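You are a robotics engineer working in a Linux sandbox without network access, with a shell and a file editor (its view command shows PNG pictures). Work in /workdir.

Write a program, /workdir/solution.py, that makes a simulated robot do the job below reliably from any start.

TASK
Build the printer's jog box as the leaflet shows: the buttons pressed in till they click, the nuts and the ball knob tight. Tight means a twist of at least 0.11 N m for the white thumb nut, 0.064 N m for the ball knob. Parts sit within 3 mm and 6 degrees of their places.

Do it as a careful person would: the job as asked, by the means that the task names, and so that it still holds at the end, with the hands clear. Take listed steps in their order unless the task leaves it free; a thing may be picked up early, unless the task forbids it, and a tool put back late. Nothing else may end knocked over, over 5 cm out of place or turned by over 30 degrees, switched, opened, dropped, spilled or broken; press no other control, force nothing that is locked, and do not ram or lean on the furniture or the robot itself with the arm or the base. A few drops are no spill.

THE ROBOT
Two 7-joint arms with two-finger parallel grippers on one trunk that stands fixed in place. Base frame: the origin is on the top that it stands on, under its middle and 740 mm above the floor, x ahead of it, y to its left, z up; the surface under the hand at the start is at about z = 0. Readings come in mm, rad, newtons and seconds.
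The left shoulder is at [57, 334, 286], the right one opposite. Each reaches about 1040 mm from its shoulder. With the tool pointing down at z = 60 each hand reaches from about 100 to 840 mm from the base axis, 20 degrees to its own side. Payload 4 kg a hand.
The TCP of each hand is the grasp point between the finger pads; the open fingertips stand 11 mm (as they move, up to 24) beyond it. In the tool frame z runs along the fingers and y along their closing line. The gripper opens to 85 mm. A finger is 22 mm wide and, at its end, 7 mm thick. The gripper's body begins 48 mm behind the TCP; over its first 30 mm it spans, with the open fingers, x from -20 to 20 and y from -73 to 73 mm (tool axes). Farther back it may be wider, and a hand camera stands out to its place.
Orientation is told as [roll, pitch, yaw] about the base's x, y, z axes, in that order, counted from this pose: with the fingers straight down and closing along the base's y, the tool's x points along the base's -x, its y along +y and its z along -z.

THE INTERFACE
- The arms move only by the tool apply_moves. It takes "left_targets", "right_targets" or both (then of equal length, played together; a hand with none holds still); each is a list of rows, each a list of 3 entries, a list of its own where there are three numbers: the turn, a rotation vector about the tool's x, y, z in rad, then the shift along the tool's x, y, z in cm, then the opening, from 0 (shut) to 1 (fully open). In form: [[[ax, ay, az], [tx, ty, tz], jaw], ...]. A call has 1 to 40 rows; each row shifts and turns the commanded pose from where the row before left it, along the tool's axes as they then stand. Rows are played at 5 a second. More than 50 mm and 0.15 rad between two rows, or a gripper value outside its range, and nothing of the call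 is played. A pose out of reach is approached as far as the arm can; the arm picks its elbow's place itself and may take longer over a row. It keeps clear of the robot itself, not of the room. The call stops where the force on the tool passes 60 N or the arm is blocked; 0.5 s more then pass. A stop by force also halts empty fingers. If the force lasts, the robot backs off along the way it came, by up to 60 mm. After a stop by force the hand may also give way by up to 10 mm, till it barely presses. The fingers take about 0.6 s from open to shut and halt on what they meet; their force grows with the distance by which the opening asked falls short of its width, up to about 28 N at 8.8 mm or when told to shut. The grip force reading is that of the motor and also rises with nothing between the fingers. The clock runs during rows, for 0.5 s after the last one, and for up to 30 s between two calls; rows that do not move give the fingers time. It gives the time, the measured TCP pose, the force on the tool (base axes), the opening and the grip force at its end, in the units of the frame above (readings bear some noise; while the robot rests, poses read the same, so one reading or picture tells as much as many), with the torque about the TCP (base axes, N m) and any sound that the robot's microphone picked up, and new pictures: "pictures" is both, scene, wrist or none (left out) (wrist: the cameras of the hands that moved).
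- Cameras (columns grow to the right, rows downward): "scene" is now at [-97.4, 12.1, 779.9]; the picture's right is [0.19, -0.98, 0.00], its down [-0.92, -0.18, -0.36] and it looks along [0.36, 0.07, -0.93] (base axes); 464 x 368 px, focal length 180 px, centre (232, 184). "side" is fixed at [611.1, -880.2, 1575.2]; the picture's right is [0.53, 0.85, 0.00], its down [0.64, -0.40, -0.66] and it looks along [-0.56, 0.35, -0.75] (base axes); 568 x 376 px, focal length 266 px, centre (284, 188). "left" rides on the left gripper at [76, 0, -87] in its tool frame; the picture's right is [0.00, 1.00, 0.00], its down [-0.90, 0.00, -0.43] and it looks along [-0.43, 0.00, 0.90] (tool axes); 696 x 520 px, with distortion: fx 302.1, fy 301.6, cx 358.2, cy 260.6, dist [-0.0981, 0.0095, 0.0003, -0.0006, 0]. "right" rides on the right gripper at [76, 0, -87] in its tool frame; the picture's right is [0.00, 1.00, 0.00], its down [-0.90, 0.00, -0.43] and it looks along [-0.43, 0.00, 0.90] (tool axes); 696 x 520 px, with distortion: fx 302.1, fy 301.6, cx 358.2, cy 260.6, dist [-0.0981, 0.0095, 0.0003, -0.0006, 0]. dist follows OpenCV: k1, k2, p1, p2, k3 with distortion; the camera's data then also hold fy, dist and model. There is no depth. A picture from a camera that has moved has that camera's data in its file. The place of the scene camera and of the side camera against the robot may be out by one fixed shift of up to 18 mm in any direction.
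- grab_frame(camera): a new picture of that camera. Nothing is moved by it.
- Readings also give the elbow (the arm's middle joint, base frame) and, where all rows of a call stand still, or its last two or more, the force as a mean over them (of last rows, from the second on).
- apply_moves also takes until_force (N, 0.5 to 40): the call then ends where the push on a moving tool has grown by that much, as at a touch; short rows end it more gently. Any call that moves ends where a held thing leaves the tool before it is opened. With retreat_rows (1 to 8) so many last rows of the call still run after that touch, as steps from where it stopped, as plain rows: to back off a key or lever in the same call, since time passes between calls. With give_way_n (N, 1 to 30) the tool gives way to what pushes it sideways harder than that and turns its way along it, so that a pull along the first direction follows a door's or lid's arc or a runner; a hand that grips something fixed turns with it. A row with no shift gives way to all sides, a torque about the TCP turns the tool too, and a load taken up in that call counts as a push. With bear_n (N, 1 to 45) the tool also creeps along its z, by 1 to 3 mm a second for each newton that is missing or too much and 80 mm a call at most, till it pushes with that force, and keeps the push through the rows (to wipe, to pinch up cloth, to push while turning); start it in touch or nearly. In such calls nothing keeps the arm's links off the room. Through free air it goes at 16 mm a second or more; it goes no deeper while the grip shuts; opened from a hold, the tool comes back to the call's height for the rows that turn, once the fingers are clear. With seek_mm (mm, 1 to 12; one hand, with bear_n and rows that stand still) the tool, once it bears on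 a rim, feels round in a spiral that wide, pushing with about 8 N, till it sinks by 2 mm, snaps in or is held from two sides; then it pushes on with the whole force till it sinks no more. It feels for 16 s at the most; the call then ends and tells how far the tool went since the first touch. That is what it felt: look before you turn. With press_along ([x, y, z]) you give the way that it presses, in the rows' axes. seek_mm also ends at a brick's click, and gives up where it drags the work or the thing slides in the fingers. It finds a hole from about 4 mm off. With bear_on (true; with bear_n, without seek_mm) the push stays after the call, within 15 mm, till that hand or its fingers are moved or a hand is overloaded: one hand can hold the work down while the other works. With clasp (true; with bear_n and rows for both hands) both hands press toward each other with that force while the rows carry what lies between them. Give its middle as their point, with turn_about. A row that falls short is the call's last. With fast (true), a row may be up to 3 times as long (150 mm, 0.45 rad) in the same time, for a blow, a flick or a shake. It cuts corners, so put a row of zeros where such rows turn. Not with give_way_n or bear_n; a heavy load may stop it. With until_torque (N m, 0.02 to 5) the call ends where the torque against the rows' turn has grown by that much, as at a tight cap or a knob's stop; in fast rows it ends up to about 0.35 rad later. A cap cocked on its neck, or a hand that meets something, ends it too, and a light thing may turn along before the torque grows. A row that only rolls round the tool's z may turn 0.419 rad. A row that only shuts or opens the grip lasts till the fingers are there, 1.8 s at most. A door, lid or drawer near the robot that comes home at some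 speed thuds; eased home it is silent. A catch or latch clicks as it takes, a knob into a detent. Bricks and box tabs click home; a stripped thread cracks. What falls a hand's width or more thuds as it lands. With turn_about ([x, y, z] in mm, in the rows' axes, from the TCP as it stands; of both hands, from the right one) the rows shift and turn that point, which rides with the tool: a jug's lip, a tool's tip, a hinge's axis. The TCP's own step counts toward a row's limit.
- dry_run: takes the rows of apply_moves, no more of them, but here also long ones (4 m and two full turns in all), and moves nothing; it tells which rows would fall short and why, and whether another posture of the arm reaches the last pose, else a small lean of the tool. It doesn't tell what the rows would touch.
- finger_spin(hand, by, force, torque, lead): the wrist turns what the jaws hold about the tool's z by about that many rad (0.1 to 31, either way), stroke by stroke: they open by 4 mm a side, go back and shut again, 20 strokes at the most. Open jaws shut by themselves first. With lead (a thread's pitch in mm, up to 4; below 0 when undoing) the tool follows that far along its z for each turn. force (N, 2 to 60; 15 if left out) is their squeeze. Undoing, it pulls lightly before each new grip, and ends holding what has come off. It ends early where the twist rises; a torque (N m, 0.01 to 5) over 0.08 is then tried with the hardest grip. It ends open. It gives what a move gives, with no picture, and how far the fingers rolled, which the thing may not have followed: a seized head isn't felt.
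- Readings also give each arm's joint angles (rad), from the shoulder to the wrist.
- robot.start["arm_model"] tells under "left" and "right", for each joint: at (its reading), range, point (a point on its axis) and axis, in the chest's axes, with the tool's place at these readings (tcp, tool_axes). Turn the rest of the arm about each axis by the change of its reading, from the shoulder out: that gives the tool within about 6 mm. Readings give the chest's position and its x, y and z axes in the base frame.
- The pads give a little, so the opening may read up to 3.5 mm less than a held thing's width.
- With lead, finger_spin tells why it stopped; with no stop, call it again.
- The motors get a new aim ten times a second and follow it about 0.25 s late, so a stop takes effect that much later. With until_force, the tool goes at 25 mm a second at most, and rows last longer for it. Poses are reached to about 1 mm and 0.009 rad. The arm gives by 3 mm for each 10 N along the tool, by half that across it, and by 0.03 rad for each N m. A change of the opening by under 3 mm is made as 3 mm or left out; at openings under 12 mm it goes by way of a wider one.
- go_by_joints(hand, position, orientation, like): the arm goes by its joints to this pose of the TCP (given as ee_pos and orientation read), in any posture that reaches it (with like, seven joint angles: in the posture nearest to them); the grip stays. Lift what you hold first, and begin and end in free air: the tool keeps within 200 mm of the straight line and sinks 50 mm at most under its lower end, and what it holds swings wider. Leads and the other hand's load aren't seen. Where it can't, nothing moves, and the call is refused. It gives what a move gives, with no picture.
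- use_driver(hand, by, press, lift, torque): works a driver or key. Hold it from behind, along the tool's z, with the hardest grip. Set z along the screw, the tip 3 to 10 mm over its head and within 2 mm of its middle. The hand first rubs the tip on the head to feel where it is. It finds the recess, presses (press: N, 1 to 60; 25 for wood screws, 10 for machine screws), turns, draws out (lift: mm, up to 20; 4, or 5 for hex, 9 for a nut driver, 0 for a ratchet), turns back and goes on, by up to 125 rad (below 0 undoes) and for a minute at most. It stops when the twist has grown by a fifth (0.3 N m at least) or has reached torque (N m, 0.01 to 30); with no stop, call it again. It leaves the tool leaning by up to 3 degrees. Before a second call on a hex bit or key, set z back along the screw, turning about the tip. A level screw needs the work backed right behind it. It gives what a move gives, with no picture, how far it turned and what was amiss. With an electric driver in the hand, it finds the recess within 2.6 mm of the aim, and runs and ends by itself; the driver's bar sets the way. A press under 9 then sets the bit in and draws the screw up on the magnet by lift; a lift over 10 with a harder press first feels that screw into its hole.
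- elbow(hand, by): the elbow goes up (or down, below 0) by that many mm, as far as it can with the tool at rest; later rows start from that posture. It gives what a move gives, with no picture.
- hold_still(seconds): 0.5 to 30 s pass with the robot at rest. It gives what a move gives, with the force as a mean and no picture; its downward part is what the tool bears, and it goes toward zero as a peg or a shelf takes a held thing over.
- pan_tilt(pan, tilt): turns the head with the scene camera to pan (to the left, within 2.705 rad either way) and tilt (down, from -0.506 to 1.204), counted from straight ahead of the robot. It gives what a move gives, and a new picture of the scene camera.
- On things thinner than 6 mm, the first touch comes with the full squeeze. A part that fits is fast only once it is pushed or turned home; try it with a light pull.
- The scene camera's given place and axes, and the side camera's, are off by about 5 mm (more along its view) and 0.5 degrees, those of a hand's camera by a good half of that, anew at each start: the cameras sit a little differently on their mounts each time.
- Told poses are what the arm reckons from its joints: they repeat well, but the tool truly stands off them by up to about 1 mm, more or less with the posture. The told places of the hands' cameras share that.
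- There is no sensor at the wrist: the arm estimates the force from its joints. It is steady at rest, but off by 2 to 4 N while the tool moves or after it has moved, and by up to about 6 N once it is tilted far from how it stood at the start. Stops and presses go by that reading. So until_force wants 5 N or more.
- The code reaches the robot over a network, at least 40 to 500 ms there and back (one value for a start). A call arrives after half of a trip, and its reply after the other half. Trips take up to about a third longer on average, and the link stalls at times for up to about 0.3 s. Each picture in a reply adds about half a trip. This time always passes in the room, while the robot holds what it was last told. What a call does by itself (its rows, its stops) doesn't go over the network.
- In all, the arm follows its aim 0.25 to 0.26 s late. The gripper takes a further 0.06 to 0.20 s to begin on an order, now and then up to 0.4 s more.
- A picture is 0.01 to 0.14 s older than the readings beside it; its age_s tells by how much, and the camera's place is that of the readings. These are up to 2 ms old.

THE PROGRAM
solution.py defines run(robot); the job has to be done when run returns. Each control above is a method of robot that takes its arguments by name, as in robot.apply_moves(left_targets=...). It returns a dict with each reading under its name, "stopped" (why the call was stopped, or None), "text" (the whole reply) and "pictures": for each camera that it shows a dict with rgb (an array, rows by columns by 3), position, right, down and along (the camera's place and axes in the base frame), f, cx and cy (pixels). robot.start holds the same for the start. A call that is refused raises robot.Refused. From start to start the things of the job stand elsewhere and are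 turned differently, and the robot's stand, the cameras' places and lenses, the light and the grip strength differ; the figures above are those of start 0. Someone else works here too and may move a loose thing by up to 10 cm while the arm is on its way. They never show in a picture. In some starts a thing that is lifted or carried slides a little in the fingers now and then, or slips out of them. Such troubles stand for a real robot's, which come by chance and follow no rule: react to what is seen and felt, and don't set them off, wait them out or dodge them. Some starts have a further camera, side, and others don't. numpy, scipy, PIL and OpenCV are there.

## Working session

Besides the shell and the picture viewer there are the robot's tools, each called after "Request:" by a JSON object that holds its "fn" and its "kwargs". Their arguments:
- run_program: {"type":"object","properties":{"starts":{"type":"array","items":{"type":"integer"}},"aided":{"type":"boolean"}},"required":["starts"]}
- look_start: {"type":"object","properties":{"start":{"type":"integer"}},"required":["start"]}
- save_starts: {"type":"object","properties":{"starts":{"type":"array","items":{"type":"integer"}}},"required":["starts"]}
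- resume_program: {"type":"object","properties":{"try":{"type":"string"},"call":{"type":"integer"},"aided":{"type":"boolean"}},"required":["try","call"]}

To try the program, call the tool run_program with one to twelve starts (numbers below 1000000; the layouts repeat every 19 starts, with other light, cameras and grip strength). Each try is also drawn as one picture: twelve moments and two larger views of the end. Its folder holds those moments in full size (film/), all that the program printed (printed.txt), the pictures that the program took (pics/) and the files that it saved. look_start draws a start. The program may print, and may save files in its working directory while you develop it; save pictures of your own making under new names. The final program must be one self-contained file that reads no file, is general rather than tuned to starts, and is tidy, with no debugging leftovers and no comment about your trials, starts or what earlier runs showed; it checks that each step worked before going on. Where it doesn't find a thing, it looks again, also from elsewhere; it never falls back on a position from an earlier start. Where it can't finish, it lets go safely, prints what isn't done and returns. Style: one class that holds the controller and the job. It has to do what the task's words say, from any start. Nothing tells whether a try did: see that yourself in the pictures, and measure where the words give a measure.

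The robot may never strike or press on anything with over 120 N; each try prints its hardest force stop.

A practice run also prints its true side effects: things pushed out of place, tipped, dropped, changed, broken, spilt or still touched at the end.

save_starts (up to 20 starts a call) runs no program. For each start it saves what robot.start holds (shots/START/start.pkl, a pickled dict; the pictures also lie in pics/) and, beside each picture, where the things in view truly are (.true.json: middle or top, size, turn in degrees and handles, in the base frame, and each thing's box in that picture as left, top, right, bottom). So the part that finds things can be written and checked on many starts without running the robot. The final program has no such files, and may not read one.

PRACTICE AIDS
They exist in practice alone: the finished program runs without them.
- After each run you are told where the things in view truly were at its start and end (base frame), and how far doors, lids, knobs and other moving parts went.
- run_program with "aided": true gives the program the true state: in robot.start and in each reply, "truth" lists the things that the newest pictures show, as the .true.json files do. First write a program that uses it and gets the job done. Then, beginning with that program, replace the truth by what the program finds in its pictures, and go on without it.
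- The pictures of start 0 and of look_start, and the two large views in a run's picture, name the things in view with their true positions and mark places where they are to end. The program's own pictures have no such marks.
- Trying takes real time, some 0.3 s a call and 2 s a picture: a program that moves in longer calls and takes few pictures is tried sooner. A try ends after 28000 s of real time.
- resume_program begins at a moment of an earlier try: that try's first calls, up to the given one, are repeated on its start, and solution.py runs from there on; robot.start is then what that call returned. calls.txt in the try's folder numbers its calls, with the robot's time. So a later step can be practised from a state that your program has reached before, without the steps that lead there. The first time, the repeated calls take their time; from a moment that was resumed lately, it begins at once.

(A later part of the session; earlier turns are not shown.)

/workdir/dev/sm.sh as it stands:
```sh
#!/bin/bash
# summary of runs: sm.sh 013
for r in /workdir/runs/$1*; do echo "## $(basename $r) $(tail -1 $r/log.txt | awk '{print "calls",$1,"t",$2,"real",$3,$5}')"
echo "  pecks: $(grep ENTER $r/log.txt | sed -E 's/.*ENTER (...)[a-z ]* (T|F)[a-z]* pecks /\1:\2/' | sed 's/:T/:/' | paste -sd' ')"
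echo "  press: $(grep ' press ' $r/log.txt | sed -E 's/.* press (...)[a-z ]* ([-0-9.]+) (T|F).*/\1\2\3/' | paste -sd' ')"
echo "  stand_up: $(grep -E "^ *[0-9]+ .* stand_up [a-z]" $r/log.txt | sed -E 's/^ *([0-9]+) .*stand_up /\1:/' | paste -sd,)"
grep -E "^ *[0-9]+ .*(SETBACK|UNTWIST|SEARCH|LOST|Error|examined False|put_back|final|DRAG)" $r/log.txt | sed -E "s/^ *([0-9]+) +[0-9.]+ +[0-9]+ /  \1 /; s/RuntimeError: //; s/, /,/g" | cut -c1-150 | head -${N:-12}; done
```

Request:
{"fn": "run_program", "kwargs": {"starts": [59,66,67,68,70,74,60,63,64,69,71,72], "aided": true}}

```text
start 59: the program ran to its end; ended at 1753 s after 778 calls; force stops 0; side effects: none; picture: runs/023_start59/film.png
truly, at the start (base frame, mm): joystick unit middle [102.0, 180.0, 39.0], turned -114.0 degrees; battery block middle [210.0, 265.0, 17.0], turned -180.0 degrees; radio module middle [209.0, 439.0, 11.0], turned 154.0 degrees; button panel middle [407.0, 300.0, 33.0], turned -90.0 degrees; dust collar middle [469.0, -370.0, 6.0], turned 141.0 degrees; white thumb nut middle [473.0, -82.0, 15.0], turned -85.0 degrees; white thumb nut middle [473.0, 28.0, 15.0], turned 85.0 degrees; ball knob middle [464.0, -203.0, 23.0], turned 162.0 degrees; green push button middle [238.0, -119.0, 22.0], turned 142.0 degrees; yellow push button middle [211.0, -292.0, 22.0], turned -137.0 degrees; black push button middle [271.0, -305.0, 22.0], turned -151.0 degrees; stop button middle [211.0, -170.0, 28.0], turned -168.0 degrees; jog box leaflet middle [610.0, -35.0, 133.0], turned -87.0 degrees; jog box case middle [340.0, 50.0, 36.0], turned -90.0 degrees; jog box parts board middle [340.0, 50.0, 10.0], turned -90.0 degrees; trial print middle [680.0, 550.0, 45.0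], turned -76.0 degrees
truly, at the end (base frame, mm): joystick unit middle [342.0, 109.0, 51.0], turned -92.0 degrees; battery block middle [342.0, 41.0, 21.0], turned 90.0 degrees; button panel middle [342.0, 49.0, 66.0], turned -90.0 degrees; white thumb nut middle [392.0, -47.0, 66.0], turned -46.0 degrees; white push button middle [308.0, 50.0, 55.0], turned -11.0 degrees; green push button middle [308.0, 9.0, 55.0], turned 168.0 degrees; yellow push button middle [307.0, -32.0, 55.0], turned -112.0 degrees; black push button middle [356.0, 8.0, 55.0], turned -146.0 degrees; black push button middle [355.0, -33.0, 55.0], turned -126.0 degrees; stop button middle [356.0, 51.0, 61.0], turned -136.0 degrees; yellow cloth middle [309.0, -581.0, 21.0], its own corners [[252.0, -645.0, 1.0], [227.0, -578.0, 1.0], [382.0, -590.0, 1.0], [358.0, -695.0, 2.0]], 24% lying open; purple filament reel middle [625.0, -662.0, 99.0], turned -40.0 degrees; yellow filament reel middle [630.0, -670.0, 33.0], turned -90.0 degrees; trial print middle [680.0, 550.0, 45.0], turned -76.0 degrees; printed cone middle [660.0, 630.0, 35.0], turned -90.0 degrees
nut: the part is no longer there

start 66: the program ran to its end; ended at 1592 s after 720 calls; force stops 0; side effects: none; picture: runs/023_start66/film.png
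truly, at the start (base frame, mm): joystick unit middle [197.0, 279.0, 47.0], turned 62.0 degrees; battery block middle [253.0, 148.0, 17.0], turned 105.0 degrees; radio module middle [179.0, 368.0, 12.0], turned -101.0 degrees; button panel middle [407.0, 250.0, 33.0], turned -90.0 degrees; dust collar middle [572.0, -335.0, 6.0], turned -152.0 degrees; white thumb nut middle [433.0, -51.0, 15.0], turned -175.0 degrees; white thumb nut middle [421.0, -145.0, 15.0], turned -83.0 degrees; ball knob middle [421.0, -311.0, 23.0], turned 16.0 degrees; white push button middle [206.0, -133.0, 22.0], turned -85.0 degrees; green push button middle [326.0, -229.0, 22.0], turned -4.0 degrees; yellow push button middle [149.0, -172.0, 14.0], turned -119.0 degrees; black push button middle [263.0, -399.0, 13.0], turned 163.0 degrees; stop button middle [228.0, -279.0, 28.0], turned -64.0 degrees; jog box leaflet middle [623.0, -4.0, 133.0], turned -88.0 degrees; jog box case middle [340.0, 0.0, 36.0], turned -90.0 degrees; jog box parts board middle [340.0, 0.0, 10.0], turned -90.0 degrees
truly, at the end (base frame, mm): joystick unit middle [340.0, 60.0, 51.0], turned 88.0 degrees; battery block middle [340.0, -8.0, 21.0], turned 90.0 degrees; button panel middle [340.0, 0.0, 66.0], turned -91.0 degrees; white thumb nut middle [390.0, -97.0, 66.0], turned 52.0 degrees; ball knob middle [340.0, 60.0, 99.0], turned -84.0 degrees; white push button middle [306.0, 0.0, 55.0], turned -56.0 degrees; green push button middle [306.0, -41.0, 55.0], turned 78.0 degrees; yellow push button middle [305.0, -82.0, 55.0], turned -43.0 degrees; black push button middle [353.0, -82.0, 55.0], turned 63.0 degrees; black push button middle [354.0, -41.0, 55.0], turned 96.0 degrees; stop button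 middle [354.0, 2.0, 61.0], turned -96.0 degrees; yellow cloth middle [310.0, -631.0, 21.0], its own corners [[252.0, -695.0, 1.0], [227.0, -628.0, 1.0], [382.0, -640.0, 1.0], [358.0, -745.0, 2.0]], 24% lying open; purple filament reel middle [625.0, -712.0, 99.0], turned -40.0 degrees; yellow filament reel middle [630.0, -720.0, 33.0], turned -90.0 degrees; printed cone middle [660.0, 580.0, 35.0], turned -90.0 degrees; trial print middle [680.0, 500.0, 45.0], turned -76.0 degrees
radio: the part slipped out of the fingers
nut: the part is no longer there

start 67: the program ran to its end; ended at 1672 s after 752 calls; force stops 0; side effects: none; picture: runs/023_start67/film.png
truly, at the start (base frame, mm): joystick unit middle [119.0, 231.0, 39.0], turned -7.0 degrees; battery block middle [270.0, 305.0, 17.0], turned -141.0 degrees; radio module middle [232.0, 418.0, 15.0], turned 27.0 degrees; button panel middle [407.0, 350.0, 33.0], turned -90.0 degrees; dust collar middle [479.0, -148.0, 14.0], turned -160.0 degrees; white thumb nut middle [380.0, -79.0, 15.0], turned -164.0 degrees; white thumb nut middle [463.0, 31.0, 15.0], turned -12.0 degrees; ball knob middle [398.0, -209.0, 23.0], turned -22.0 degrees; white push button middle [197.0, -304.0, 14.0], turned -128.0 degrees; green push button middle [113.0, -174.0, 14.0], turned 138.0 degrees; yellow push button middle [274.0, -222.0, 22.0], turned 152.0 degrees; black push button middle [302.0, -295.0, 13.0], turned 156.0 degrees; black push button middle [95.0, -61.0, 14.0], turned -98.0 degrees; stop button middle [132.0, -258.0, 20.0], turned 172.0 degrees; jog box case middle [340.0, 100.0, 36.0], turned -90.0 degrees; jog box parts board middle [340.0, 100.0, 10.0], turned -90.0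 degrees
truly, at the end (base frame, mm): joystick unit middle [342.0, 162.0, 51.0], turned -3.0 degrees; battery block middle [341.0, 94.0, 21.0], turned -91.0 degrees; radio module middle [339.0, 38.0, 19.0], turned 89.0 degrees; button panel middle [341.0, 102.0, 66.0], turned -91.0 degrees; white thumb nut middle [292.0, 199.0, 66.0], turned 14.0 degrees; white thumb nut middle [390.0, 5.0, 66.0], turned 119.0 degrees; ball knob middle [342.0, 162.0, 99.0], turned -91.0 degrees; white push button middle [307.0, 103.0, 55.0], turned -76.0 degrees; green push button middle [306.0, 62.0, 55.0], turned -93.0 degrees; yellow push button middle [305.0, 21.0, 55.0], turned -170.0 degrees; black push button middle [353.0, 20.0, 55.0], turned -116.0 degrees; black push button middle [354.0, 61.0, 55.0], turned -68.0 degrees; stop button middle [355.0, 104.0, 61.0], turned -125.0 degrees; yellow cloth middle [309.0, -531.0, 21.0], its own corners [[252.0, -595.0, 1.0], [227.0, -528.0, 1.0], [382.0, -540.0, 1.0], [358.0, -645.0, 2.0]], 24% lying open; purple filament reel middle [625.0, -612.0, 99.0], turned -40.0 degrees; yellow filament reel middle [630.0, -620.0, 33.0], turned -90.0 degrees
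joystick: the part slipped out of the fingers

start 68: the program ran to its end; ended at 1672 s after 813 calls; force stops 0; side effects: none; picture: runs/023_start68/film.png
truly, at the start (base frame, mm): joystick unit middle [130.0, 193.0, 39.0], turned -7.0 degrees; battery block middle [284.0, 310.0, 17.0], turned -146.0 degrees; radio module middle [143.0, 294.0, 7.0], turned -102.0 degrees; button panel middle [407.0, 250.0, 33.0], turned -90.0 degrees; dust collar middle [405.0, -373.0, 13.0], turned 1.0 degrees; white thumb nut middle [448.0, -4.0, 15.0], turned -84.0 degrees; white thumb nut middle [445.0, -78.0, 15.0], turned -153.0 degrees; ball knob middle [563.0, -246.0, 15.0], turned 117.0 degrees; white push button middle [183.0, -307.0, 14.0], turned 64.0 degrees; green push button middle [320.0, -344.0, 22.0], turned -88.0 degrees; yellow push button middle [168.0, -176.0, 13.0], turned 91.0 degrees; black push button middle [271.0, -337.0, 22.0], turned 10.0 degrees; black push button middle [339.0, -164.0, 22.0], turned -9.0 degrees; stop button middle [330.0, -416.0, 20.0], turned 21.0 degrees; jog box leaflet middle [622.0, 32.0, 133.0], turned -92.0 degrees; jog box case middle [340.0, 0.0, 36.0], turned -90.0 degrees
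truly, at the end (base frame, mm): joystick unit middle [342.0, 61.0, 51.0], turned -92.0 degrees; radio module middle [341.0, -63.0, 19.0], turned -90.0 degrees; button panel middle [342.0, 2.0, 66.0], turned -91.0 degrees; dust collar middle [342.0, 62.0, 65.0], turned 123.0 degrees; white thumb nut middle [391.0, -95.0, 66.0], turned 119.0 degrees; white thumb nut middle [291.0, 98.0, 66.0], turned 64.0 degrees; ball knob middle [342.0, 61.0, 99.0], turned 4.0 degrees; white push button middle [308.0, 2.0, 55.0], turned 106.0 degrees; green push button middle [307.0, -39.0, 55.0], turned -12.0 degrees; yellow push button middle [307.0, -80.0, 55.0], turned -87.0 degrees; black push button middle [355.0, -81.0, 55.0], turned -88.0 degrees; black push button middle [355.0, -40.0, 55.0], turned -54.0 degrees; stop button middle [356.0, 3.0, 61.0], turned 86.0 degrees; yellow cloth middle [310.0, -631.0, 21.0], its own corners [[252.0, -695.0, 1.0], [227.0, -628.0, 1.0], [382.0, -640.0, 1.0], [358.0, -745.0, 2.0]], 24% lying open; purple filament reel middle [625.0, -712.0, 99.0], turned -40.0 degrees; yellow filament reel middle [630.0, -720.0, 33.0], turned -90.0 degrees

start 70: the program ran to its end; ended at 1741 s after 727 calls; force stops 0; side effects: none; picture: runs/023_start70/film.png
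truly, at the start (base frame, mm): joystick unit middle [288.0, 399.0, 47.0], turned -170.0 degrees; battery block middle [171.0, 237.0, 13.0], turned 104.0 degrees; radio module middle [220.0, 457.0, 15.0], turned 54.0 degrees; button panel middle [407.0, 350.0, 33.0], turned -90.0 degrees; dust collar middle [470.0, -264.0, 14.0], turned 67.0 degrees; white thumb nut middle [463.0, 14.0, 15.0], turned -42.0 degrees; white thumb nut middle [499.0, -101.0, 7.0], turned -142.0 degrees; ball knob middle [370.0, -269.0, 23.0], turned -12.0 degrees; white push button middle [144.0, -227.0, 14.0], turned 49.0 degrees; green push button middle [318.0, -250.0, 22.0], turned -136.0 degrees; yellow push button middle [251.0, -158.0, 22.0], turned -159.0 degrees; black push button middle [335.0, -91.0, 22.0], turned -30.0 degrees; black push button middle [344.0, -168.0, 22.0], turned 67.0 degrees; stop button middle [236.0, -309.0, 14.0], turned -169.0 degrees; jog box case middle [340.0, 100.0, 36.0], turned -90.0 degrees; jog box leaflet middle [630.0, 100.0, 133.0], turned -90.0 degrees
truly, at the end (base frame, mm): joystick unit middle [339.0, 161.0, 51.0], turned 177.0 degrees; battery block middle [338.0, 94.0, 21.0], turned -91.0 degrees; radio module middle [337.0, 38.0, 19.0], turned 89.0 degrees; button panel middle [339.0, 102.0, 67.0], turned -91.0 degrees; dust collar middle [339.0, 162.0, 65.0], turned 150.0 degrees; white thumb nut middle [388.0, 4.0, 66.0], turned 150.0 degrees; white thumb nut middle [289.0, 198.0, 66.0], turned 126.0 degrees; ball knob middle [339.0, 161.0, 99.0], turned -107.0 degrees; white push button middle [305.0, 102.0, 55.0], turned 108.0 degrees; green push button middle [304.0, 61.0, 55.0], turned -57.0 degrees; yellow push button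 middle [303.0, 20.0, 55.0], turned -101.0 degrees; black push button middle [352.0, 60.0, 55.0], turned -41.0 degrees; black push button middle [351.0, 19.0, 55.0], turned -162.0 degrees; stop button middle [353.0, 103.0, 61.0], turned 61.0 degrees; yellow cloth middle [309.0, -531.0, 21.0], its own corners [[252.0, -595.0, 1.0], [227.0, -528.0, 1.0], [382.0, -540.0, 1.0], [358.0, -645.0, 2.0]], 24% lying open; purple filament reel middle [625.0, -612.0, 99.0], turned -40.0 degrees

start 74: the program ran to its end; ended at 1538 s after 716 calls; force stops 0; side effects: none; picture: runs/023_start74/film.png
truly, at the start (base frame, mm): joystick unit middle [108.0, 149.0, 39.0], turned -161.0 degrees; battery block middle [280.0, 159.0, 17.0], turned -118.0 degrees; radio module middle [177.0, 357.0, 11.0], turned -31.0 degrees; button panel middle [407.0, 250.0, 33.0], turned -90.0 degrees; dust collar middle [518.0, -230.0, 6.0], turned -50.0 degrees; white thumb nut middle [430.0, -204.0, 15.0], turned 105.0 degrees; white thumb nut middle [480.0, -15.0, 15.0], turned 2.0 degrees; ball knob middle [451.0, -340.0, 23.0], turned 66.0 degrees; white push button middle [293.0, -179.0, 22.0], turned -71.0 degrees; green push button middle [50.0, -219.0, 14.0], turned 113.0 degrees; yellow push button middle [127.0, -156.0, 14.0], turned 156.0 degrees; black push button middle [268.0, -441.0, 14.0], turned 176.0 degrees; black push button middle [199.0, -355.0, 22.0], turned -164.0 degrees; stop button middle [340.0, -315.0, 28.0], turned -43.0 degrees; jog box case middle [340.0, 0.0, 36.0], turned -90.0 degrees; jog box parts board middle [340.0, 0.0, 10.0], turned -90.0 degrees
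truly, at the end (base frame, mm): joystick unit middle [341.0, 60.0, 51.0], turned 178.0 degrees; button panel middle [340.0, 0.0, 66.0], turned -91.0 degrees; dust collar middle [341.0, 60.0, 65.0], turned 73.0 degrees; white thumb nut middle [291.0, 97.0, 66.0], turned -39.0 degrees; white thumb nut middle [390.0, -97.0, 66.0], turned -161.0 degrees; ball knob middle [341.0, 60.0, 99.0], turned -45.0 degrees; white push button middle [306.0, 0.0, 55.0], turned -59.0 degrees; green push button middle [306.0, -41.0, 55.0], turned 122.0 degrees; yellow push button middle [305.0, -82.0, 55.0], turned -125.0 degrees; black push button middle [354.0, -41.0, 55.0], turned 161.0 degrees; stop button middle [354.0, 2.0, 61.0], turned -25.0 degrees; yellow cloth middle [310.0, -631.0, 21.0], its own corners [[252.0, -695.0, 1.0], [227.0, -628.0, 1.0], [382.0, -640.0, 1.0], [358.0, -745.0, 2.0]], 24% lying open; purple filament reel middle [625.0, -712.0, 99.0], turned -40.0 degrees; yellow filament reel middle [630.0, -720.0, 33.0], turned -90.0 degrees; printed cone middle [660.0, 580.0, 35.0], turned -90.0 degrees; trial print middle [680.0, 500.0, 45.0], turned -76.0 degrees

start 60: the program ran to its end; ended at 572 s after 306 calls; force stops 0; side effects: none; picture: runs/023_start60/film.png
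truly, at the start (base frame, mm): joystick unit middle [196.0, 180.0, 47.0], turned 3.0 degrees; battery block middle [171.0, 267.0, 12.0], turned -160.0 degrees; radio module middle [257.0, 377.0, 12.0], turned 88.0 degrees; button panel middle [407.0, 250.0, 33.0], turned -90.0 degrees; dust collar middle [480.0, -391.0, 6.0], turned -84.0 degrees; white thumb nut middle [483.0, -195.0, 15.0], turned 11.0 degrees; white thumb nut middle [499.0, 46.0, 12.0], turned 91.0 degrees; ball knob middle [501.0, -272.0, 15.0], turned -119.0 degrees; white push button middle [290.0, -204.0, 22.0], turned 167.0 degrees; green push button middle [133.0, -229.0, 14.0], turned 93.0 degrees; yellow push button middle [361.0, -204.0, 22.0], turned -147.0 degrees; black push button middle [286.0, -358.0, 22.0], turned 29.0 degrees; black push button middle [204.0, -210.0, 22.0], turned 179.0 degrees; stop button middle [103.0, -144.0, 20.0], turned 49.0 degrees; jog box leaflet middle [624.0, -12.0, 133.0], turned -91.0 degrees; jog box case middle [340.0, 0.0, 36.0], turned -90.0 degrees
truly, at the end (base frame, mm): joystick unit middle [341.0, 60.0, 51.0], turned -90.0 degrees; battery block middle [340.0, -8.0, 21.0], turned -90.0 degrees; button panel middle [340.0, 0.0, 67.0], turned -90.0 degrees; dust collar middle [480.0, -391.0, 6.0], turned -84.0 degrees; white thumb nut middle [483.0, -194.0, 15.0], turned 11.0 degrees; white thumb nut middle [499.0, 46.0, 12.0], turned 91.0 degrees; ball knob middle [501.0, -272.0, 15.0], turned -119.0 degrees; white push button middle [290.0, -204.0, 22.0], turned 167.0 degrees; green push button middle [133.0, -229.0, 14.0], turned 93.0 degrees; yellow push button middle [361.0, -204.0, 22.0], turned -147.0 degrees; black push button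 middle [286.0, -358.0, 22.0], turned 29.0 degrees; black push button middle [204.0, -210.0, 22.0], turned 179.0 degrees; stop button middle [103.0, -144.0, 20.0], turned 49.0 degrees; yellow cloth middle [310.0, -631.0, 21.0], its own corners [[252.0, -695.0, 1.0], [227.0, -628.0, 1.0], [382.0, -640.0, 1.0], [358.0, -745.0, 2.0]], 24% lying open; purple filament reel middle [625.0, -712.0, 99.0], turned -40.0 degrees; yellow filament reel middle [630.0, -720.0, 33.0], turned -90.0 degrees
battery: the fingers met something
panel: test drop

start 63: the program ran to its end; ended at 491 s after 279 calls; force stops 0; side effects: none; picture: runs/023_start63/film.png
truly, at the start (base frame, mm): joystick unit middle [117.0, 182.0, 39.0], turned -3.0 degrees; battery block middle [222.0, 231.0, 17.0], turned 25.0 degrees; radio module middle [201.0, 299.0, 15.0], turned -146.0 degrees; button panel middle [407.0, 250.0, 33.0], turned -90.0 degrees; dust collar middle [494.0, -335.0, 11.0], turned 157.0 degrees; white thumb nut middle [455.0, -115.0, 15.0], turned 3.0 degrees; white thumb nut middle [453.0, -188.0, 15.0], turned 27.0 degrees; ball knob middle [389.0, -279.0, 23.0], turned -98.0 degrees; white push button middle [101.0, -163.0, 14.0], turned -85.0 degrees; green push button middle [171.0, -282.0, 13.0], turned 83.0 degrees; yellow push button middle [278.0, -328.0, 22.0], turned -121.0 degrees; black push button middle [306.0, -261.0, 22.0], turned -15.0 degrees; black push button middle [368.0, -198.0, 22.0], turned 33.0 degrees; stop button middle [208.0, -141.0, 28.0], turned 171.0 degrees; jog box case middle [340.0, 0.0, 36.0], turned -90.0 degrees; jog box parts board middle [340.0, 0.0, 10.0], turned -90.0 degrees
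truly, at the end (base frame, mm): joystick unit middle [339.0, 60.0, 51.0], turned 0.0 degrees; battery block middle [341.0, -8.0, 21.0], turned -90.0 degrees; radio module middle [340.0, -64.0, 19.0], turned 90.0 degrees; button panel middle [340.0, 0.0, 67.0], turned -90.0 degrees; white thumb nut middle [455.0, -115.0, 15.0], turned 3.0 degrees; white thumb nut middle [453.0, -188.0, 15.0], turned 27.0 degrees; ball knob middle [389.0, -279.0, 23.0], turned -98.0 degrees; white push button middle [101.0, -163.0, 14.0], turned -85.0 degrees; green push button middle [171.0, -282.0, 13.0], turned 83.0 degrees; yellow push button middle [278.0, -328.0, 22.0], turned -121.0 degrees; black push button middle [306.0, -261.0, 22.0], turned -15.0 degrees; black push button middle [368.0, -198.0, 22.0], turned 33.0 degrees; stop button middle [208.0, -141.0, 28.0], turned 171.0 degrees; yellow cloth middle [310.0, -631.0, 21.0], its own corners [[252.0, -695.0, 1.0], [227.0, -628.0, 1.0], [382.0, -640.0, 1.0], [358.0, -745.0, 2.0]], 24% lying open; purple filament reel middle [625.0, -712.0, 99.0], turned -40.0 degrees; printed cone middle [660.0, 580.0, 35.0], turned -90.0 degrees
panel: test drop
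panel: the fingers met something

start 64: the program ran to its end; ended at 640 s after 322 calls; force stops 0; side effects: none; picture: runs/023_start64/film.png
truly, at the start (base frame, mm): joystick unit middle [202.0, 329.0, 47.0], turned -165.0 degrees; button panel middle [357.0, 300.0, 33.0], turned -90.0 degrees; dust collar middle [443.0, -252.0, 11.0], turned 101.0 degrees; white thumb nut middle [432.0, -154.0, 15.0], turned 9.0 degrees; white thumb nut middle [446.0, 163.0, 12.0], turned -82.0 degrees; ball knob middle [345.0, -298.0, 23.0], turned 33.0 degrees; white push button middle [298.0, -101.0, 22.0], turned -28.0 degrees; yellow push button middle [251.0, -332.0, 14.0], turned -70.0 degrees; jog box leaflet middle [573.0, 23.0, 133.0], turned -89.0 degrees; trial print middle [630.0, 550.0, 45.0], turned -76.0 degrees; printed cone middle [610.0, 630.0, 35.0], turned -90.0 degrees; jog box case middle [290.0, 50.0, 36.0], turned -90.0 degrees; jog box parts board middle [290.0, 50.0, 10.0], turned -90.0 degrees
truly, at the end (base frame, mm): joystick unit middle [289.0, 109.0, 51.0], turned -180.0 degrees; battery block middle [289.0, 42.0, 21.0], turned -90.0 degrees; radio module middle [290.0, -14.0, 19.0], turned 90.0 degrees; button panel middle [291.0, 50.0, 67.0], turned -90.0 degrees; dust collar middle [444.0, -252.0, 11.0], turned 102.0 degrees; white thumb nut middle [432.0, -154.0, 15.0], turned 9.0 degrees; ball knob middle [345.0, -298.0, 23.0], turned 33.0 degrees; white push button middle [298.0, -101.0, 22.0], turned -28.0 degrees; green push button middle [158.0, -338.0, 13.0], turned 5.0 degrees; yellow push button middle [251.0, -332.0, 14.0], turned -70.0 degrees; black push button middle [57.0, -242.0, 14.0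], turned 165.0 degrees; black push button middle [174.0, -214.0, 22.0], turned 0.0 degrees; stop button middle [164.0, -119.0, 28.0], turned -100.0 degrees; yellow cloth middle [259.0, -581.0, 21.0], its own corners [[202.0, -645.0, 1.0], [177.0, -578.0, 1.0], [332.0, -590.0, 1.0], [308.0, -695.0, 2.0]], 24% lying open; purple filament reel middle [575.0, -662.0, 99.0], turned -40.0 degrees; yellow filament reel middle [580.0, -670.0, 33.0], turned -90.0 degrees
panel: test drop

start 69: the program ran to its end; ended at 495 s after 274 calls; force stops 0; side effects: none; picture: runs/023_start69/film.png
truly, at the start (base frame, mm): joystick unit middle [248.0, 266.0, 47.0], turned 107.0 degrees; battery block middle [176.0, 274.0, 13.0], turned 116.0 degrees; radio module middle [220.0, 381.0, 12.0], turned 104.0 degrees; button panel middle [407.0, 250.0, 33.0], turned -90.0 degrees; dust collar middle [509.0, -424.0, 6.0], turned -50.0 degrees; white thumb nut middle [469.0, -132.0, 15.0], turned -107.0 degrees; white thumb nut middle [492.0, 52.0, 11.0], turned 79.0 degrees; ball knob middle [445.0, -336.0, 23.0], turned 164.0 degrees; white push button middle [367.0, -267.0, 22.0], turned 155.0 degrees; green push button middle [166.0, -192.0, 13.0], turned 88.0 degrees; yellow push button middle [329.0, -422.0, 14.0], turned 131.0 degrees; black push button middle [275.0, -166.0, 22.0], turned 14.0 degrees; black push button middle [245.0, -361.0, 22.0], turned -40.0 degrees; stop button middle [162.0, -311.0, 14.0], turned 76.0 degrees; jog box leaflet middle [628.0, 12.0, 133.0], turned -92.0 degrees; jog box case middle [340.0, 0.0, 36.0], turned -90.0 degrees
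truly, at the end (base frame, mm): joystick unit middle [340.0, 61.0, 51.0], turned 90.0 degrees; battery block middle [340.0, -8.0, 21.0], turned 90.0 degrees; radio module middle [340.0, -64.0, 19.0], turned 90.0 degrees; button panel middle [341.0, 0.0, 67.0], turned -90.0 degrees; dust collar middle [509.0, -424.0, 6.0], turned -50.0 degrees; white thumb nut middle [469.0, -132.0, 15.0], turned -107.0 degrees; white thumb nut middle [499.0, 52.0, 7.0], turned 82.0 degrees; ball knob middle [445.0, -336.0, 23.0], turned 164.0 degrees; white push button middle [367.0, -267.0, 22.0], turned 155.0 degrees; green push button middle [166.0, -192.0, 13.0], turned 88.0 degrees; yellow push button middle [329.0, -422.0, 14.0], turned 131.0 degrees; black push button middle [275.0, -166.0, 22.0], turned 14.0 degrees; black push button middle [245.0, -361.0, 22.0], turned -40.0 degrees; stop button middle [162.0, -311.0, 14.0], turned 76.0 degrees; yellow cloth middle [310.0, -631.0, 21.0], its own corners [[252.0, -695.0, 1.0], [227.0, -628.0, 1.0], [382.0, -640.0, 1.0], [358.0, -745.0, 2.0]], 24% lying open; purple filament reel middle [625.0, -712.0, 99.0], turned -40.0 degrees
panel: test drop

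start 71: the program ran to its end; ended at 520 s after 296 calls; force stops 0; side effects: none; picture: runs/023_start71/film.png
truly, at the start (base frame, mm): joystick unit middle [260.0, 299.0, 47.0], turned 71.0 degrees; battery block middle [94.0, 243.0, 9.0], turned -122.0 degrees; radio module middle [123.0, 412.0, 7.0], turned 25.0 degrees; button panel middle [407.0, 350.0, 33.0], turned -90.0 degrees; dust collar middle [468.0, -318.0, 6.0], turned -33.0 degrees; white thumb nut middle [378.0, -91.0, 15.0], turned 175.0 degrees; white thumb nut middle [491.0, 47.0, 11.0], turned 55.0 degrees; ball knob middle [435.0, -186.0, 23.0], turned 87.0 degrees; white push button middle [304.0, -294.0, 14.0], turned -53.0 degrees; green push button middle [135.0, -208.0, 14.0], turned -73.0 degrees; yellow push button middle [302.0, -147.0, 22.0], turned -163.0 degrees; black push button middle [211.0, -50.0, 22.0], turned 42.0 degrees; black push button middle [273.0, -228.0, 22.0], turned -130.0 degrees; stop button middle [104.0, -74.0, 20.0], turned 86.0 degrees; jog box leaflet middle [625.0, 104.0, 133.0], turned -91.0 degrees; jog box case middle [340.0, 100.0, 36.0], turned -90.0 degrees
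truly, at the end (base frame, mm): joystick unit middle [340.0, 160.0, 51.0], turned -1.0 degrees; battery block middle [340.0, 92.0, 21.0], turned 90.0 degrees; radio module middle [340.0, 37.0, 19.0], turned 90.0 degrees; button panel middle [341.0, 100.0, 67.0], turned -90.0 degrees; dust collar middle [468.0, -318.0, 6.0], turned -33.0 degrees; white thumb nut middle [378.0, -91.0, 15.0], turned 175.0 degrees; white thumb nut middle [500.0, 46.0, 7.0], turned 46.0 degrees; ball knob middle [435.0, -186.0, 23.0], turned 87.0 degrees; white push button middle [304.0, -294.0, 14.0], turned -53.0 degrees; green push button middle [135.0, -208.0, 14.0], turned -73.0 degrees; yellow push button middle [302.0, -147.0, 22.0], turned -163.0 degrees; black push button middle [211.0, -50.0, 22.0], turned 42.0 degrees; black push button middle [273.0, -228.0, 22.0], turned -130.0 degrees; stop button middle [104.0, -74.0, 20.0], turned 86.0 degrees; yellow cloth middle [309.0, -531.0, 21.0], its own corners [[252.0, -595.0, 1.0], [227.0, -528.0, 1.0], [382.0, -540.0, 1.0], [358.0, -645.0, 2.0]], 24% lying open; purple filament reel middle [625.0, -612.0, 99.0], turned -40.0 degrees
panel: test drop
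panel: the part is no longer there

start 72: the program ran to its end; ended at 1521 s after 906 calls; force stops 0; side effects: none; picture: runs/023_start72/film.png
truly, at the start (base frame, mm): joystick unit middle [247.0, 254.0, 47.0], turned -88.0 degrees; battery block middle [187.0, 259.0, 14.0], turned 1.0 degrees; radio module middle [221.0, 433.0, 15.0], turned 71.0 degrees; button panel middle [407.0, 350.0, 33.0], turned -90.0 degrees; dust collar middle [405.0, -168.0, 14.0], turned 36.0 degrees; white thumb nut middle [461.0, 129.0, 15.0], turned 152.0 degrees; white thumb nut middle [503.0, -47.0, 7.0], turned 11.0 degrees; ball knob middle [413.0, -260.0, 23.0], turned 62.0 degrees; white push button middle [136.0, -65.0, 14.0], turned -104.0 degrees; green push button middle [238.0, -232.0, 22.0], turned 14.0 degrees; yellow push button middle [369.0, -92.0, 22.0], turned -115.0 degrees; black push button middle [101.0, -135.0, 14.0], turned -29.0 degrees; black push button middle [356.0, -317.0, 14.0], turned 111.0 degrees; stop button middle [249.0, -181.0, 28.0], turned -179.0 degrees; jog box case middle [340.0, 100.0, 36.0], turned -90.0 degrees; jog box leaflet middle [629.0, 127.0, 133.0], turned -88.0 degrees
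truly, at the end (base frame, mm): joystick unit middle [340.0, 161.0, 51.0], turned -180.0 degrees; battery block middle [340.0, 92.0, 21.0], turned 90.0 degrees; radio module middle [340.0, 36.0, 19.0], turned 90.0 degrees; button panel middle [451.0, 86.0, 47.0], turned -100.0 degrees; dust collar middle [405.0, -168.0, 14.0], turned 36.0 degrees; white thumb nut middle [447.0, 126.0, 15.0], turned 163.0 degrees; white thumb nut middle [503.0, -47.0, 7.0], turned 11.0 degrees; ball knob middle [413.0, -260.0, 23.0], turned 62.0 degrees; white push button middle [136.0, -65.0, 14.0], turned -104.0 degrees; green push button middle [238.0, -232.0, 22.0], turned 14.0 degrees; yellow push button middle [369.0, -92.0, 22.0], turned -115.0 degrees; black push button middle [101.0, -135.0, 14.0], turned -29.0 degrees; black push button middle [356.0, -317.0, 14.0], turned 111.0 degrees; stop button middle [249.0, -181.0, 28.0], turned -179.0 degrees; jog box leaflet middle [629.0, 127.0, 133.0], turned -88.0 degrees; jog box case middle [340.0, 100.0, 36.0], turned -90.0 degrees
panel: test drop
panel: the case has been moved
panel: the part does not stay upright
panel: the fingers did not close on the part
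panel: the case has been moved
panel: the part does not stay upright
panel: the part does not stay upright
panel: the part does not stay upright
panel: the part does not stay upright
Traceback (most recent call last):
  File "solution.py", line 2023, in run
    for step in STEPS[len(d.fitted):OPTS.get('until',99)]: d.do_step(*step)
                                                           ~~~~~~~~~^^^^^^^
  File "solution.py", line 1935, in do_step
    super().do_step(kind,x,y)
    ~~~~~~~~~~~~~~~^^^^^^^^^^
  File "solution.py", line 1788, in do_step
    raise RuntimeError(f'the {kind} could not be fitted')
RuntimeError: the panel could not be fitted
```

```bash
cd /workdir; ls; dev/sm.sh 023
```

```text
dev
pics
runs
shots
solution.py
src
src_017
start0
## 023_start59 calls 778 t 1753.0 real 2738 END
  pecks: rad:1 bat:3 joy:1 pan:1 nut:1 nut:2 whi:1 gre:1 yel:1 bla:1 bla:1 sto:9 col:3 bal:1
  press: rad0.1F bat-0.5F joy-0.8F pan0.0F nut-0.5F nut-0.5F whi0.2T gre-0.1T yel-0.2T bla-0.2T bla-0.3T sto-0.2T col-0.6F bal-1.1F
  stand_up: 63:radio
  5 l UNTWIST [2.424,-0.166,2.11,1.925,0.155,1.138,-0.368] [0.199,0.11,-0.045,1.902,0.007,1.129,-0.241]
  292 l SETBACK the part is no longer there
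  741 r put_back [341.0,50.0] [342.9,47.7]
  776 r final case [341.0,50.0,36.5] tilt 0 yaw 0.2 low 8.0 | TRUE d[-1.0,1.0,0.5] tilt 0 yaw 0.0 z[8.0,65.0]
## 023_start60 calls 306 t 571.6 real 1024 END
  pecks: rad:2 bat:1 joy:3 pan:1
  press: rad0.2F bat-0.2F joy-0.7F pan0.2F
  stand_up: 60:radio,126:battery,143:battery
  136 l SETBACK the fingers met something
  264 l SETBACK test drop
## 023_start63 calls 279 t 490.8 real 935 END
  pecks: rad:2 bat:2 joy:1 pan:1
  press: rad-0.2F bat-1.1F joy-1.1F pan0.7F
  stand_up: 210:panel,223:panel
  197 l SETBACK test drop
  216 l SETBACK the fingers met something
## 023_start64 calls 322 t 640.1 real 1105 END
  pecks: rad:1 bat:3 joy:3 pan:1
  press: rad0.0F bat-0.5F joy-0.7F pan-0.0F
  stand_up: 61:radio,121:battery,272:panel
  259 l SETBACK test drop
## 023_start66 calls 720 t 1592.1 real 2697 END
  pecks: bat:5 joy:3 pan:1 nut:1 nut:1 whi:1 gre:1 yel:1 bla:1 bla:1 sto:1 col:1 bal:1
  press: rad0.0F rad-0.1F bat-0.7F joy-0.9F pan1.0F nut0.5F nut0.2F whi0.6T gre-0.3T yel0.8T bla-0.3T bla-0.1T sto0.9T col-0.0F bal-1.1F
  stand_up: 60:radio,479:black button,535:black button
  97 r SETBACK the part slipped out of the fingers
  263 l SETBACK the part is no longer there
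  705 r put_back [339.8,-0.4] [342.8,3.3]
  718 r final case [339.7,0.4,36.5] tilt 0 yaw -0.7 low 8.0 | TRUE d[-0.3,0.4,0.5] tilt 0 yaw 0.0 z[8.0,65.0]
## 023_start67 calls 752 t 1671.6 real 2688 END
  pecks: rad:1 bat:2 joy:1 pan:1 nut:1 nut:2 whi:1 gre:1 yel:1 bla:1 bla:3 sto:1 col:1 bal:1
  press: rad0.0F bat-0.9F joy-0.7F pan0.0F nut-0.4F nut-0.6F whi-0.1T gre-0.2T yel-0.1T bla-0.1T bla-0.1T sto-0.4T col-0.3F bal-1.2F
  stand_up: 61:radio,160:joystick,521:black button,590:stop button
  195 l SETBACK the part slipped out of the fingers
  718 r put_back [340.3,100.7] [342.4,103.2]
  750 r final case [340.3,100.7,36.5] tilt 0 yaw -0.0 low 8.0 | TRUE d[-0.7,-1.3,0.5] tilt 0 yaw -1.0 z[8.0,65.0]
## 023_start68 calls 813 t 1671.8 real 2759 END
  pecks: rad:4 bat:1 joy:7 pan:1 nut:1 nut:2 whi:1 gre:3 yel:3 bla:1 bla:1 sto:3 col:4 bal:2
  press: rad-0.2F bat-0.6F joy-0.8F pan0.0F nut-0.5F nut-0.5F whi-0.2T gre-0.4T yel-0.4T bla-0.4T bla-0.0T sto-0.3T col-0.2F bal-1.1F
  stand_up: 60:radio,480:yellow button,668:collar
  778 r put_back [340.3,0.5] [345.5,3.3]
  811 r final case [340.3,0.5,36.5] tilt 0 yaw -0.0 low 8.0 | TRUE d[-0.7,-0.5,0.5] tilt 0 yaw -1.0 z[8.0,65.0]
## 023_start69 calls 274 t 495.2 real 940 END
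  pecks: rad:1 bat:1 joy:1 pan:1
  press: rad0.2F bat-0.5F joy-0.8F pan0.1F
  stand_up: 60:radio,116:battery
  230 l SETBACK test drop
## 023_start70 calls 727 t 1741.3 real 2835 END
  pecks: rad:1 bat:1 joy:1 pan:1 nut:1 nut:1 whi:1 gre:1 yel:1 bla:1 bla:3 sto:1 col:3 bal:2
  press: rad-0.1F bat-0.8F joy-0.6F pan-0.1F nut-0.4F nut-0.6F whi-0.3T gre-0.0T yel-0.0T bla-0.3T bla-0.1T sto-0.2T col-0.3F bal-1.0F
  stand_up: 60:radio,119:battery,544:stop button
  63 l UNTWIST [-0.616,0.23,-1.023,1.881,0.216,1.147,-0.489] [0.145,0.117,-0.106,1.899,0.012,1.129,-0.258]
  690 r put_back [339.7,100.3] [338.0,105.2]
  725 r final case [339.7,100.3,36.5] tilt 0 yaw -0.1 low 8.0 | TRUE d[1.7,-0.7,0.5] tilt 0 yaw -1.0 z[8.0,65.0]
## 023_start71 calls 296 t 520.2 real 987 END
  pecks: rad:1 bat:2 joy:1 pan:1
  press: rad0.0F bat-0.6F joy-1.0F pan-0.3F
  stand_up: 61:radio,122:battery,251:panel
  238 l SETBACK test drop
  255 l SETBACK the part is no longer there
## 023_start72 calls 906 t 1520.6 real 2393 END
  pecks: rad:2 bat:1 joy:1
  press: rad-0.5F bat-1.1F joy-0.9F
  stand_up: 60:radio,124:battery,250:panel,268:panel,286:panel,304:panel,322:panel,342:panel,360:panel,378:panel,396:panel,474:panel,492:panel,510:panel,528:panel,546:panel,566:panel,584:panel,602:panel,620:panel,638:panel,690:panel,708:panel,726:panel,788:panel,806:panel,826:panel,844:panel,862:panel,880:panel,898:panel
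  224 l SETBACK test drop
  228 l case LOST case [339.7,100.0,36.5] tilt 0 yaw -0.0 low 8.0 | TRUE d[-0.3,0.0,0.5] tilt 0 yaw 0.0 z[8.0,65.0]
  237 l SETBACK the case has been moved
  250 l DRAG panel [441.0,90.6,47.6] tilt 30 yaw -6.1 low -0.7 | TRUE d[-1.0,-1.4,-0.4] tilt 29 yaw -4.0 z[0.0,95.0]
  268 l DRAG panel [440.9,91.2,46.9] tilt 30 yaw -5.9 low -1.0 | TRUE d[-1.1,-0.8,-1.1] tilt 30 yaw -4.0 z[0.0,95.0]
  286 l DRAG panel [444.9,88.5,47.2] tilt 27 yaw -8.9 low -0.6 | TRUE d[-1.1,-0.5,0.2] tilt 27 yaw -7.0 z[0.0,95.0]
  304 l DRAG panel [445.0,88.7,46.5] tilt 27 yaw -8.8 low -1.1 | TRUE d[-1.0,-0.3,-0.5] tilt 27 yaw -7.0 z[0.0,95.0]
  322 l DRAG panel [444.9,88.9,46.8] tilt 27 yaw -8.8 low -1.1 | TRUE d[-1.1,-0.1,-0.2] tilt 27 yaw -7.0 z[0.0,95.0]
  328 l SETBACK the part does not stay upright
  342 l DRAG panel [446.0,88.2,46.7] tilt 27 yaw -9.6 low -0.9 | TRUE d[-1.0,-0.8,-0.3] tilt 27 yaw -7.0 z[0.0,95.0]
  360 l DRAG panel [447.6,87.3,46.5] tilt 26 yaw -10.7 low -1.2 | TRUE d[-0.4,-0.7,-0.5] tilt 26 yaw -9.0 z[0.0,94.0]
  378 l DRAG panel [447.1,86.5,46.8] tilt 26 yaw -10.8 low -0.9 | TRUE d[-0.9,-1.5,-0.2] tilt 26 yaw -9.0 z[0.0,94.0]
## 023_start74 calls 716 t 1538.1 real 2471 END
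  pecks: rad:1 bat:1 joy:1 pan:1 nut:1 nut:2 whi:1 gre:1 yel:1 bla:1 bla:1 sto:1 col:1 bal:1
  press: rad-0.4F bat-1.2F joy-1.2F pan-0.2F nut-0.7F nut-0.7F whi-0.1T gre-0.3T yel-0.1T bla-0.2T bla-0.5T sto-0.5T col-0.6F bal-1.6F
  stand_up: 60:radio,374:green button,502:black button
  676 r put_back [340.1,0.0] [337.1,1.9]
  714 r final case [340.1,0.0,36.5] tilt 0 yaw -0.1 low 8.0 | TRUE d[0.1,0.0,0.5] tilt 0 yaw -1.0 z[8.0,65.0]
```

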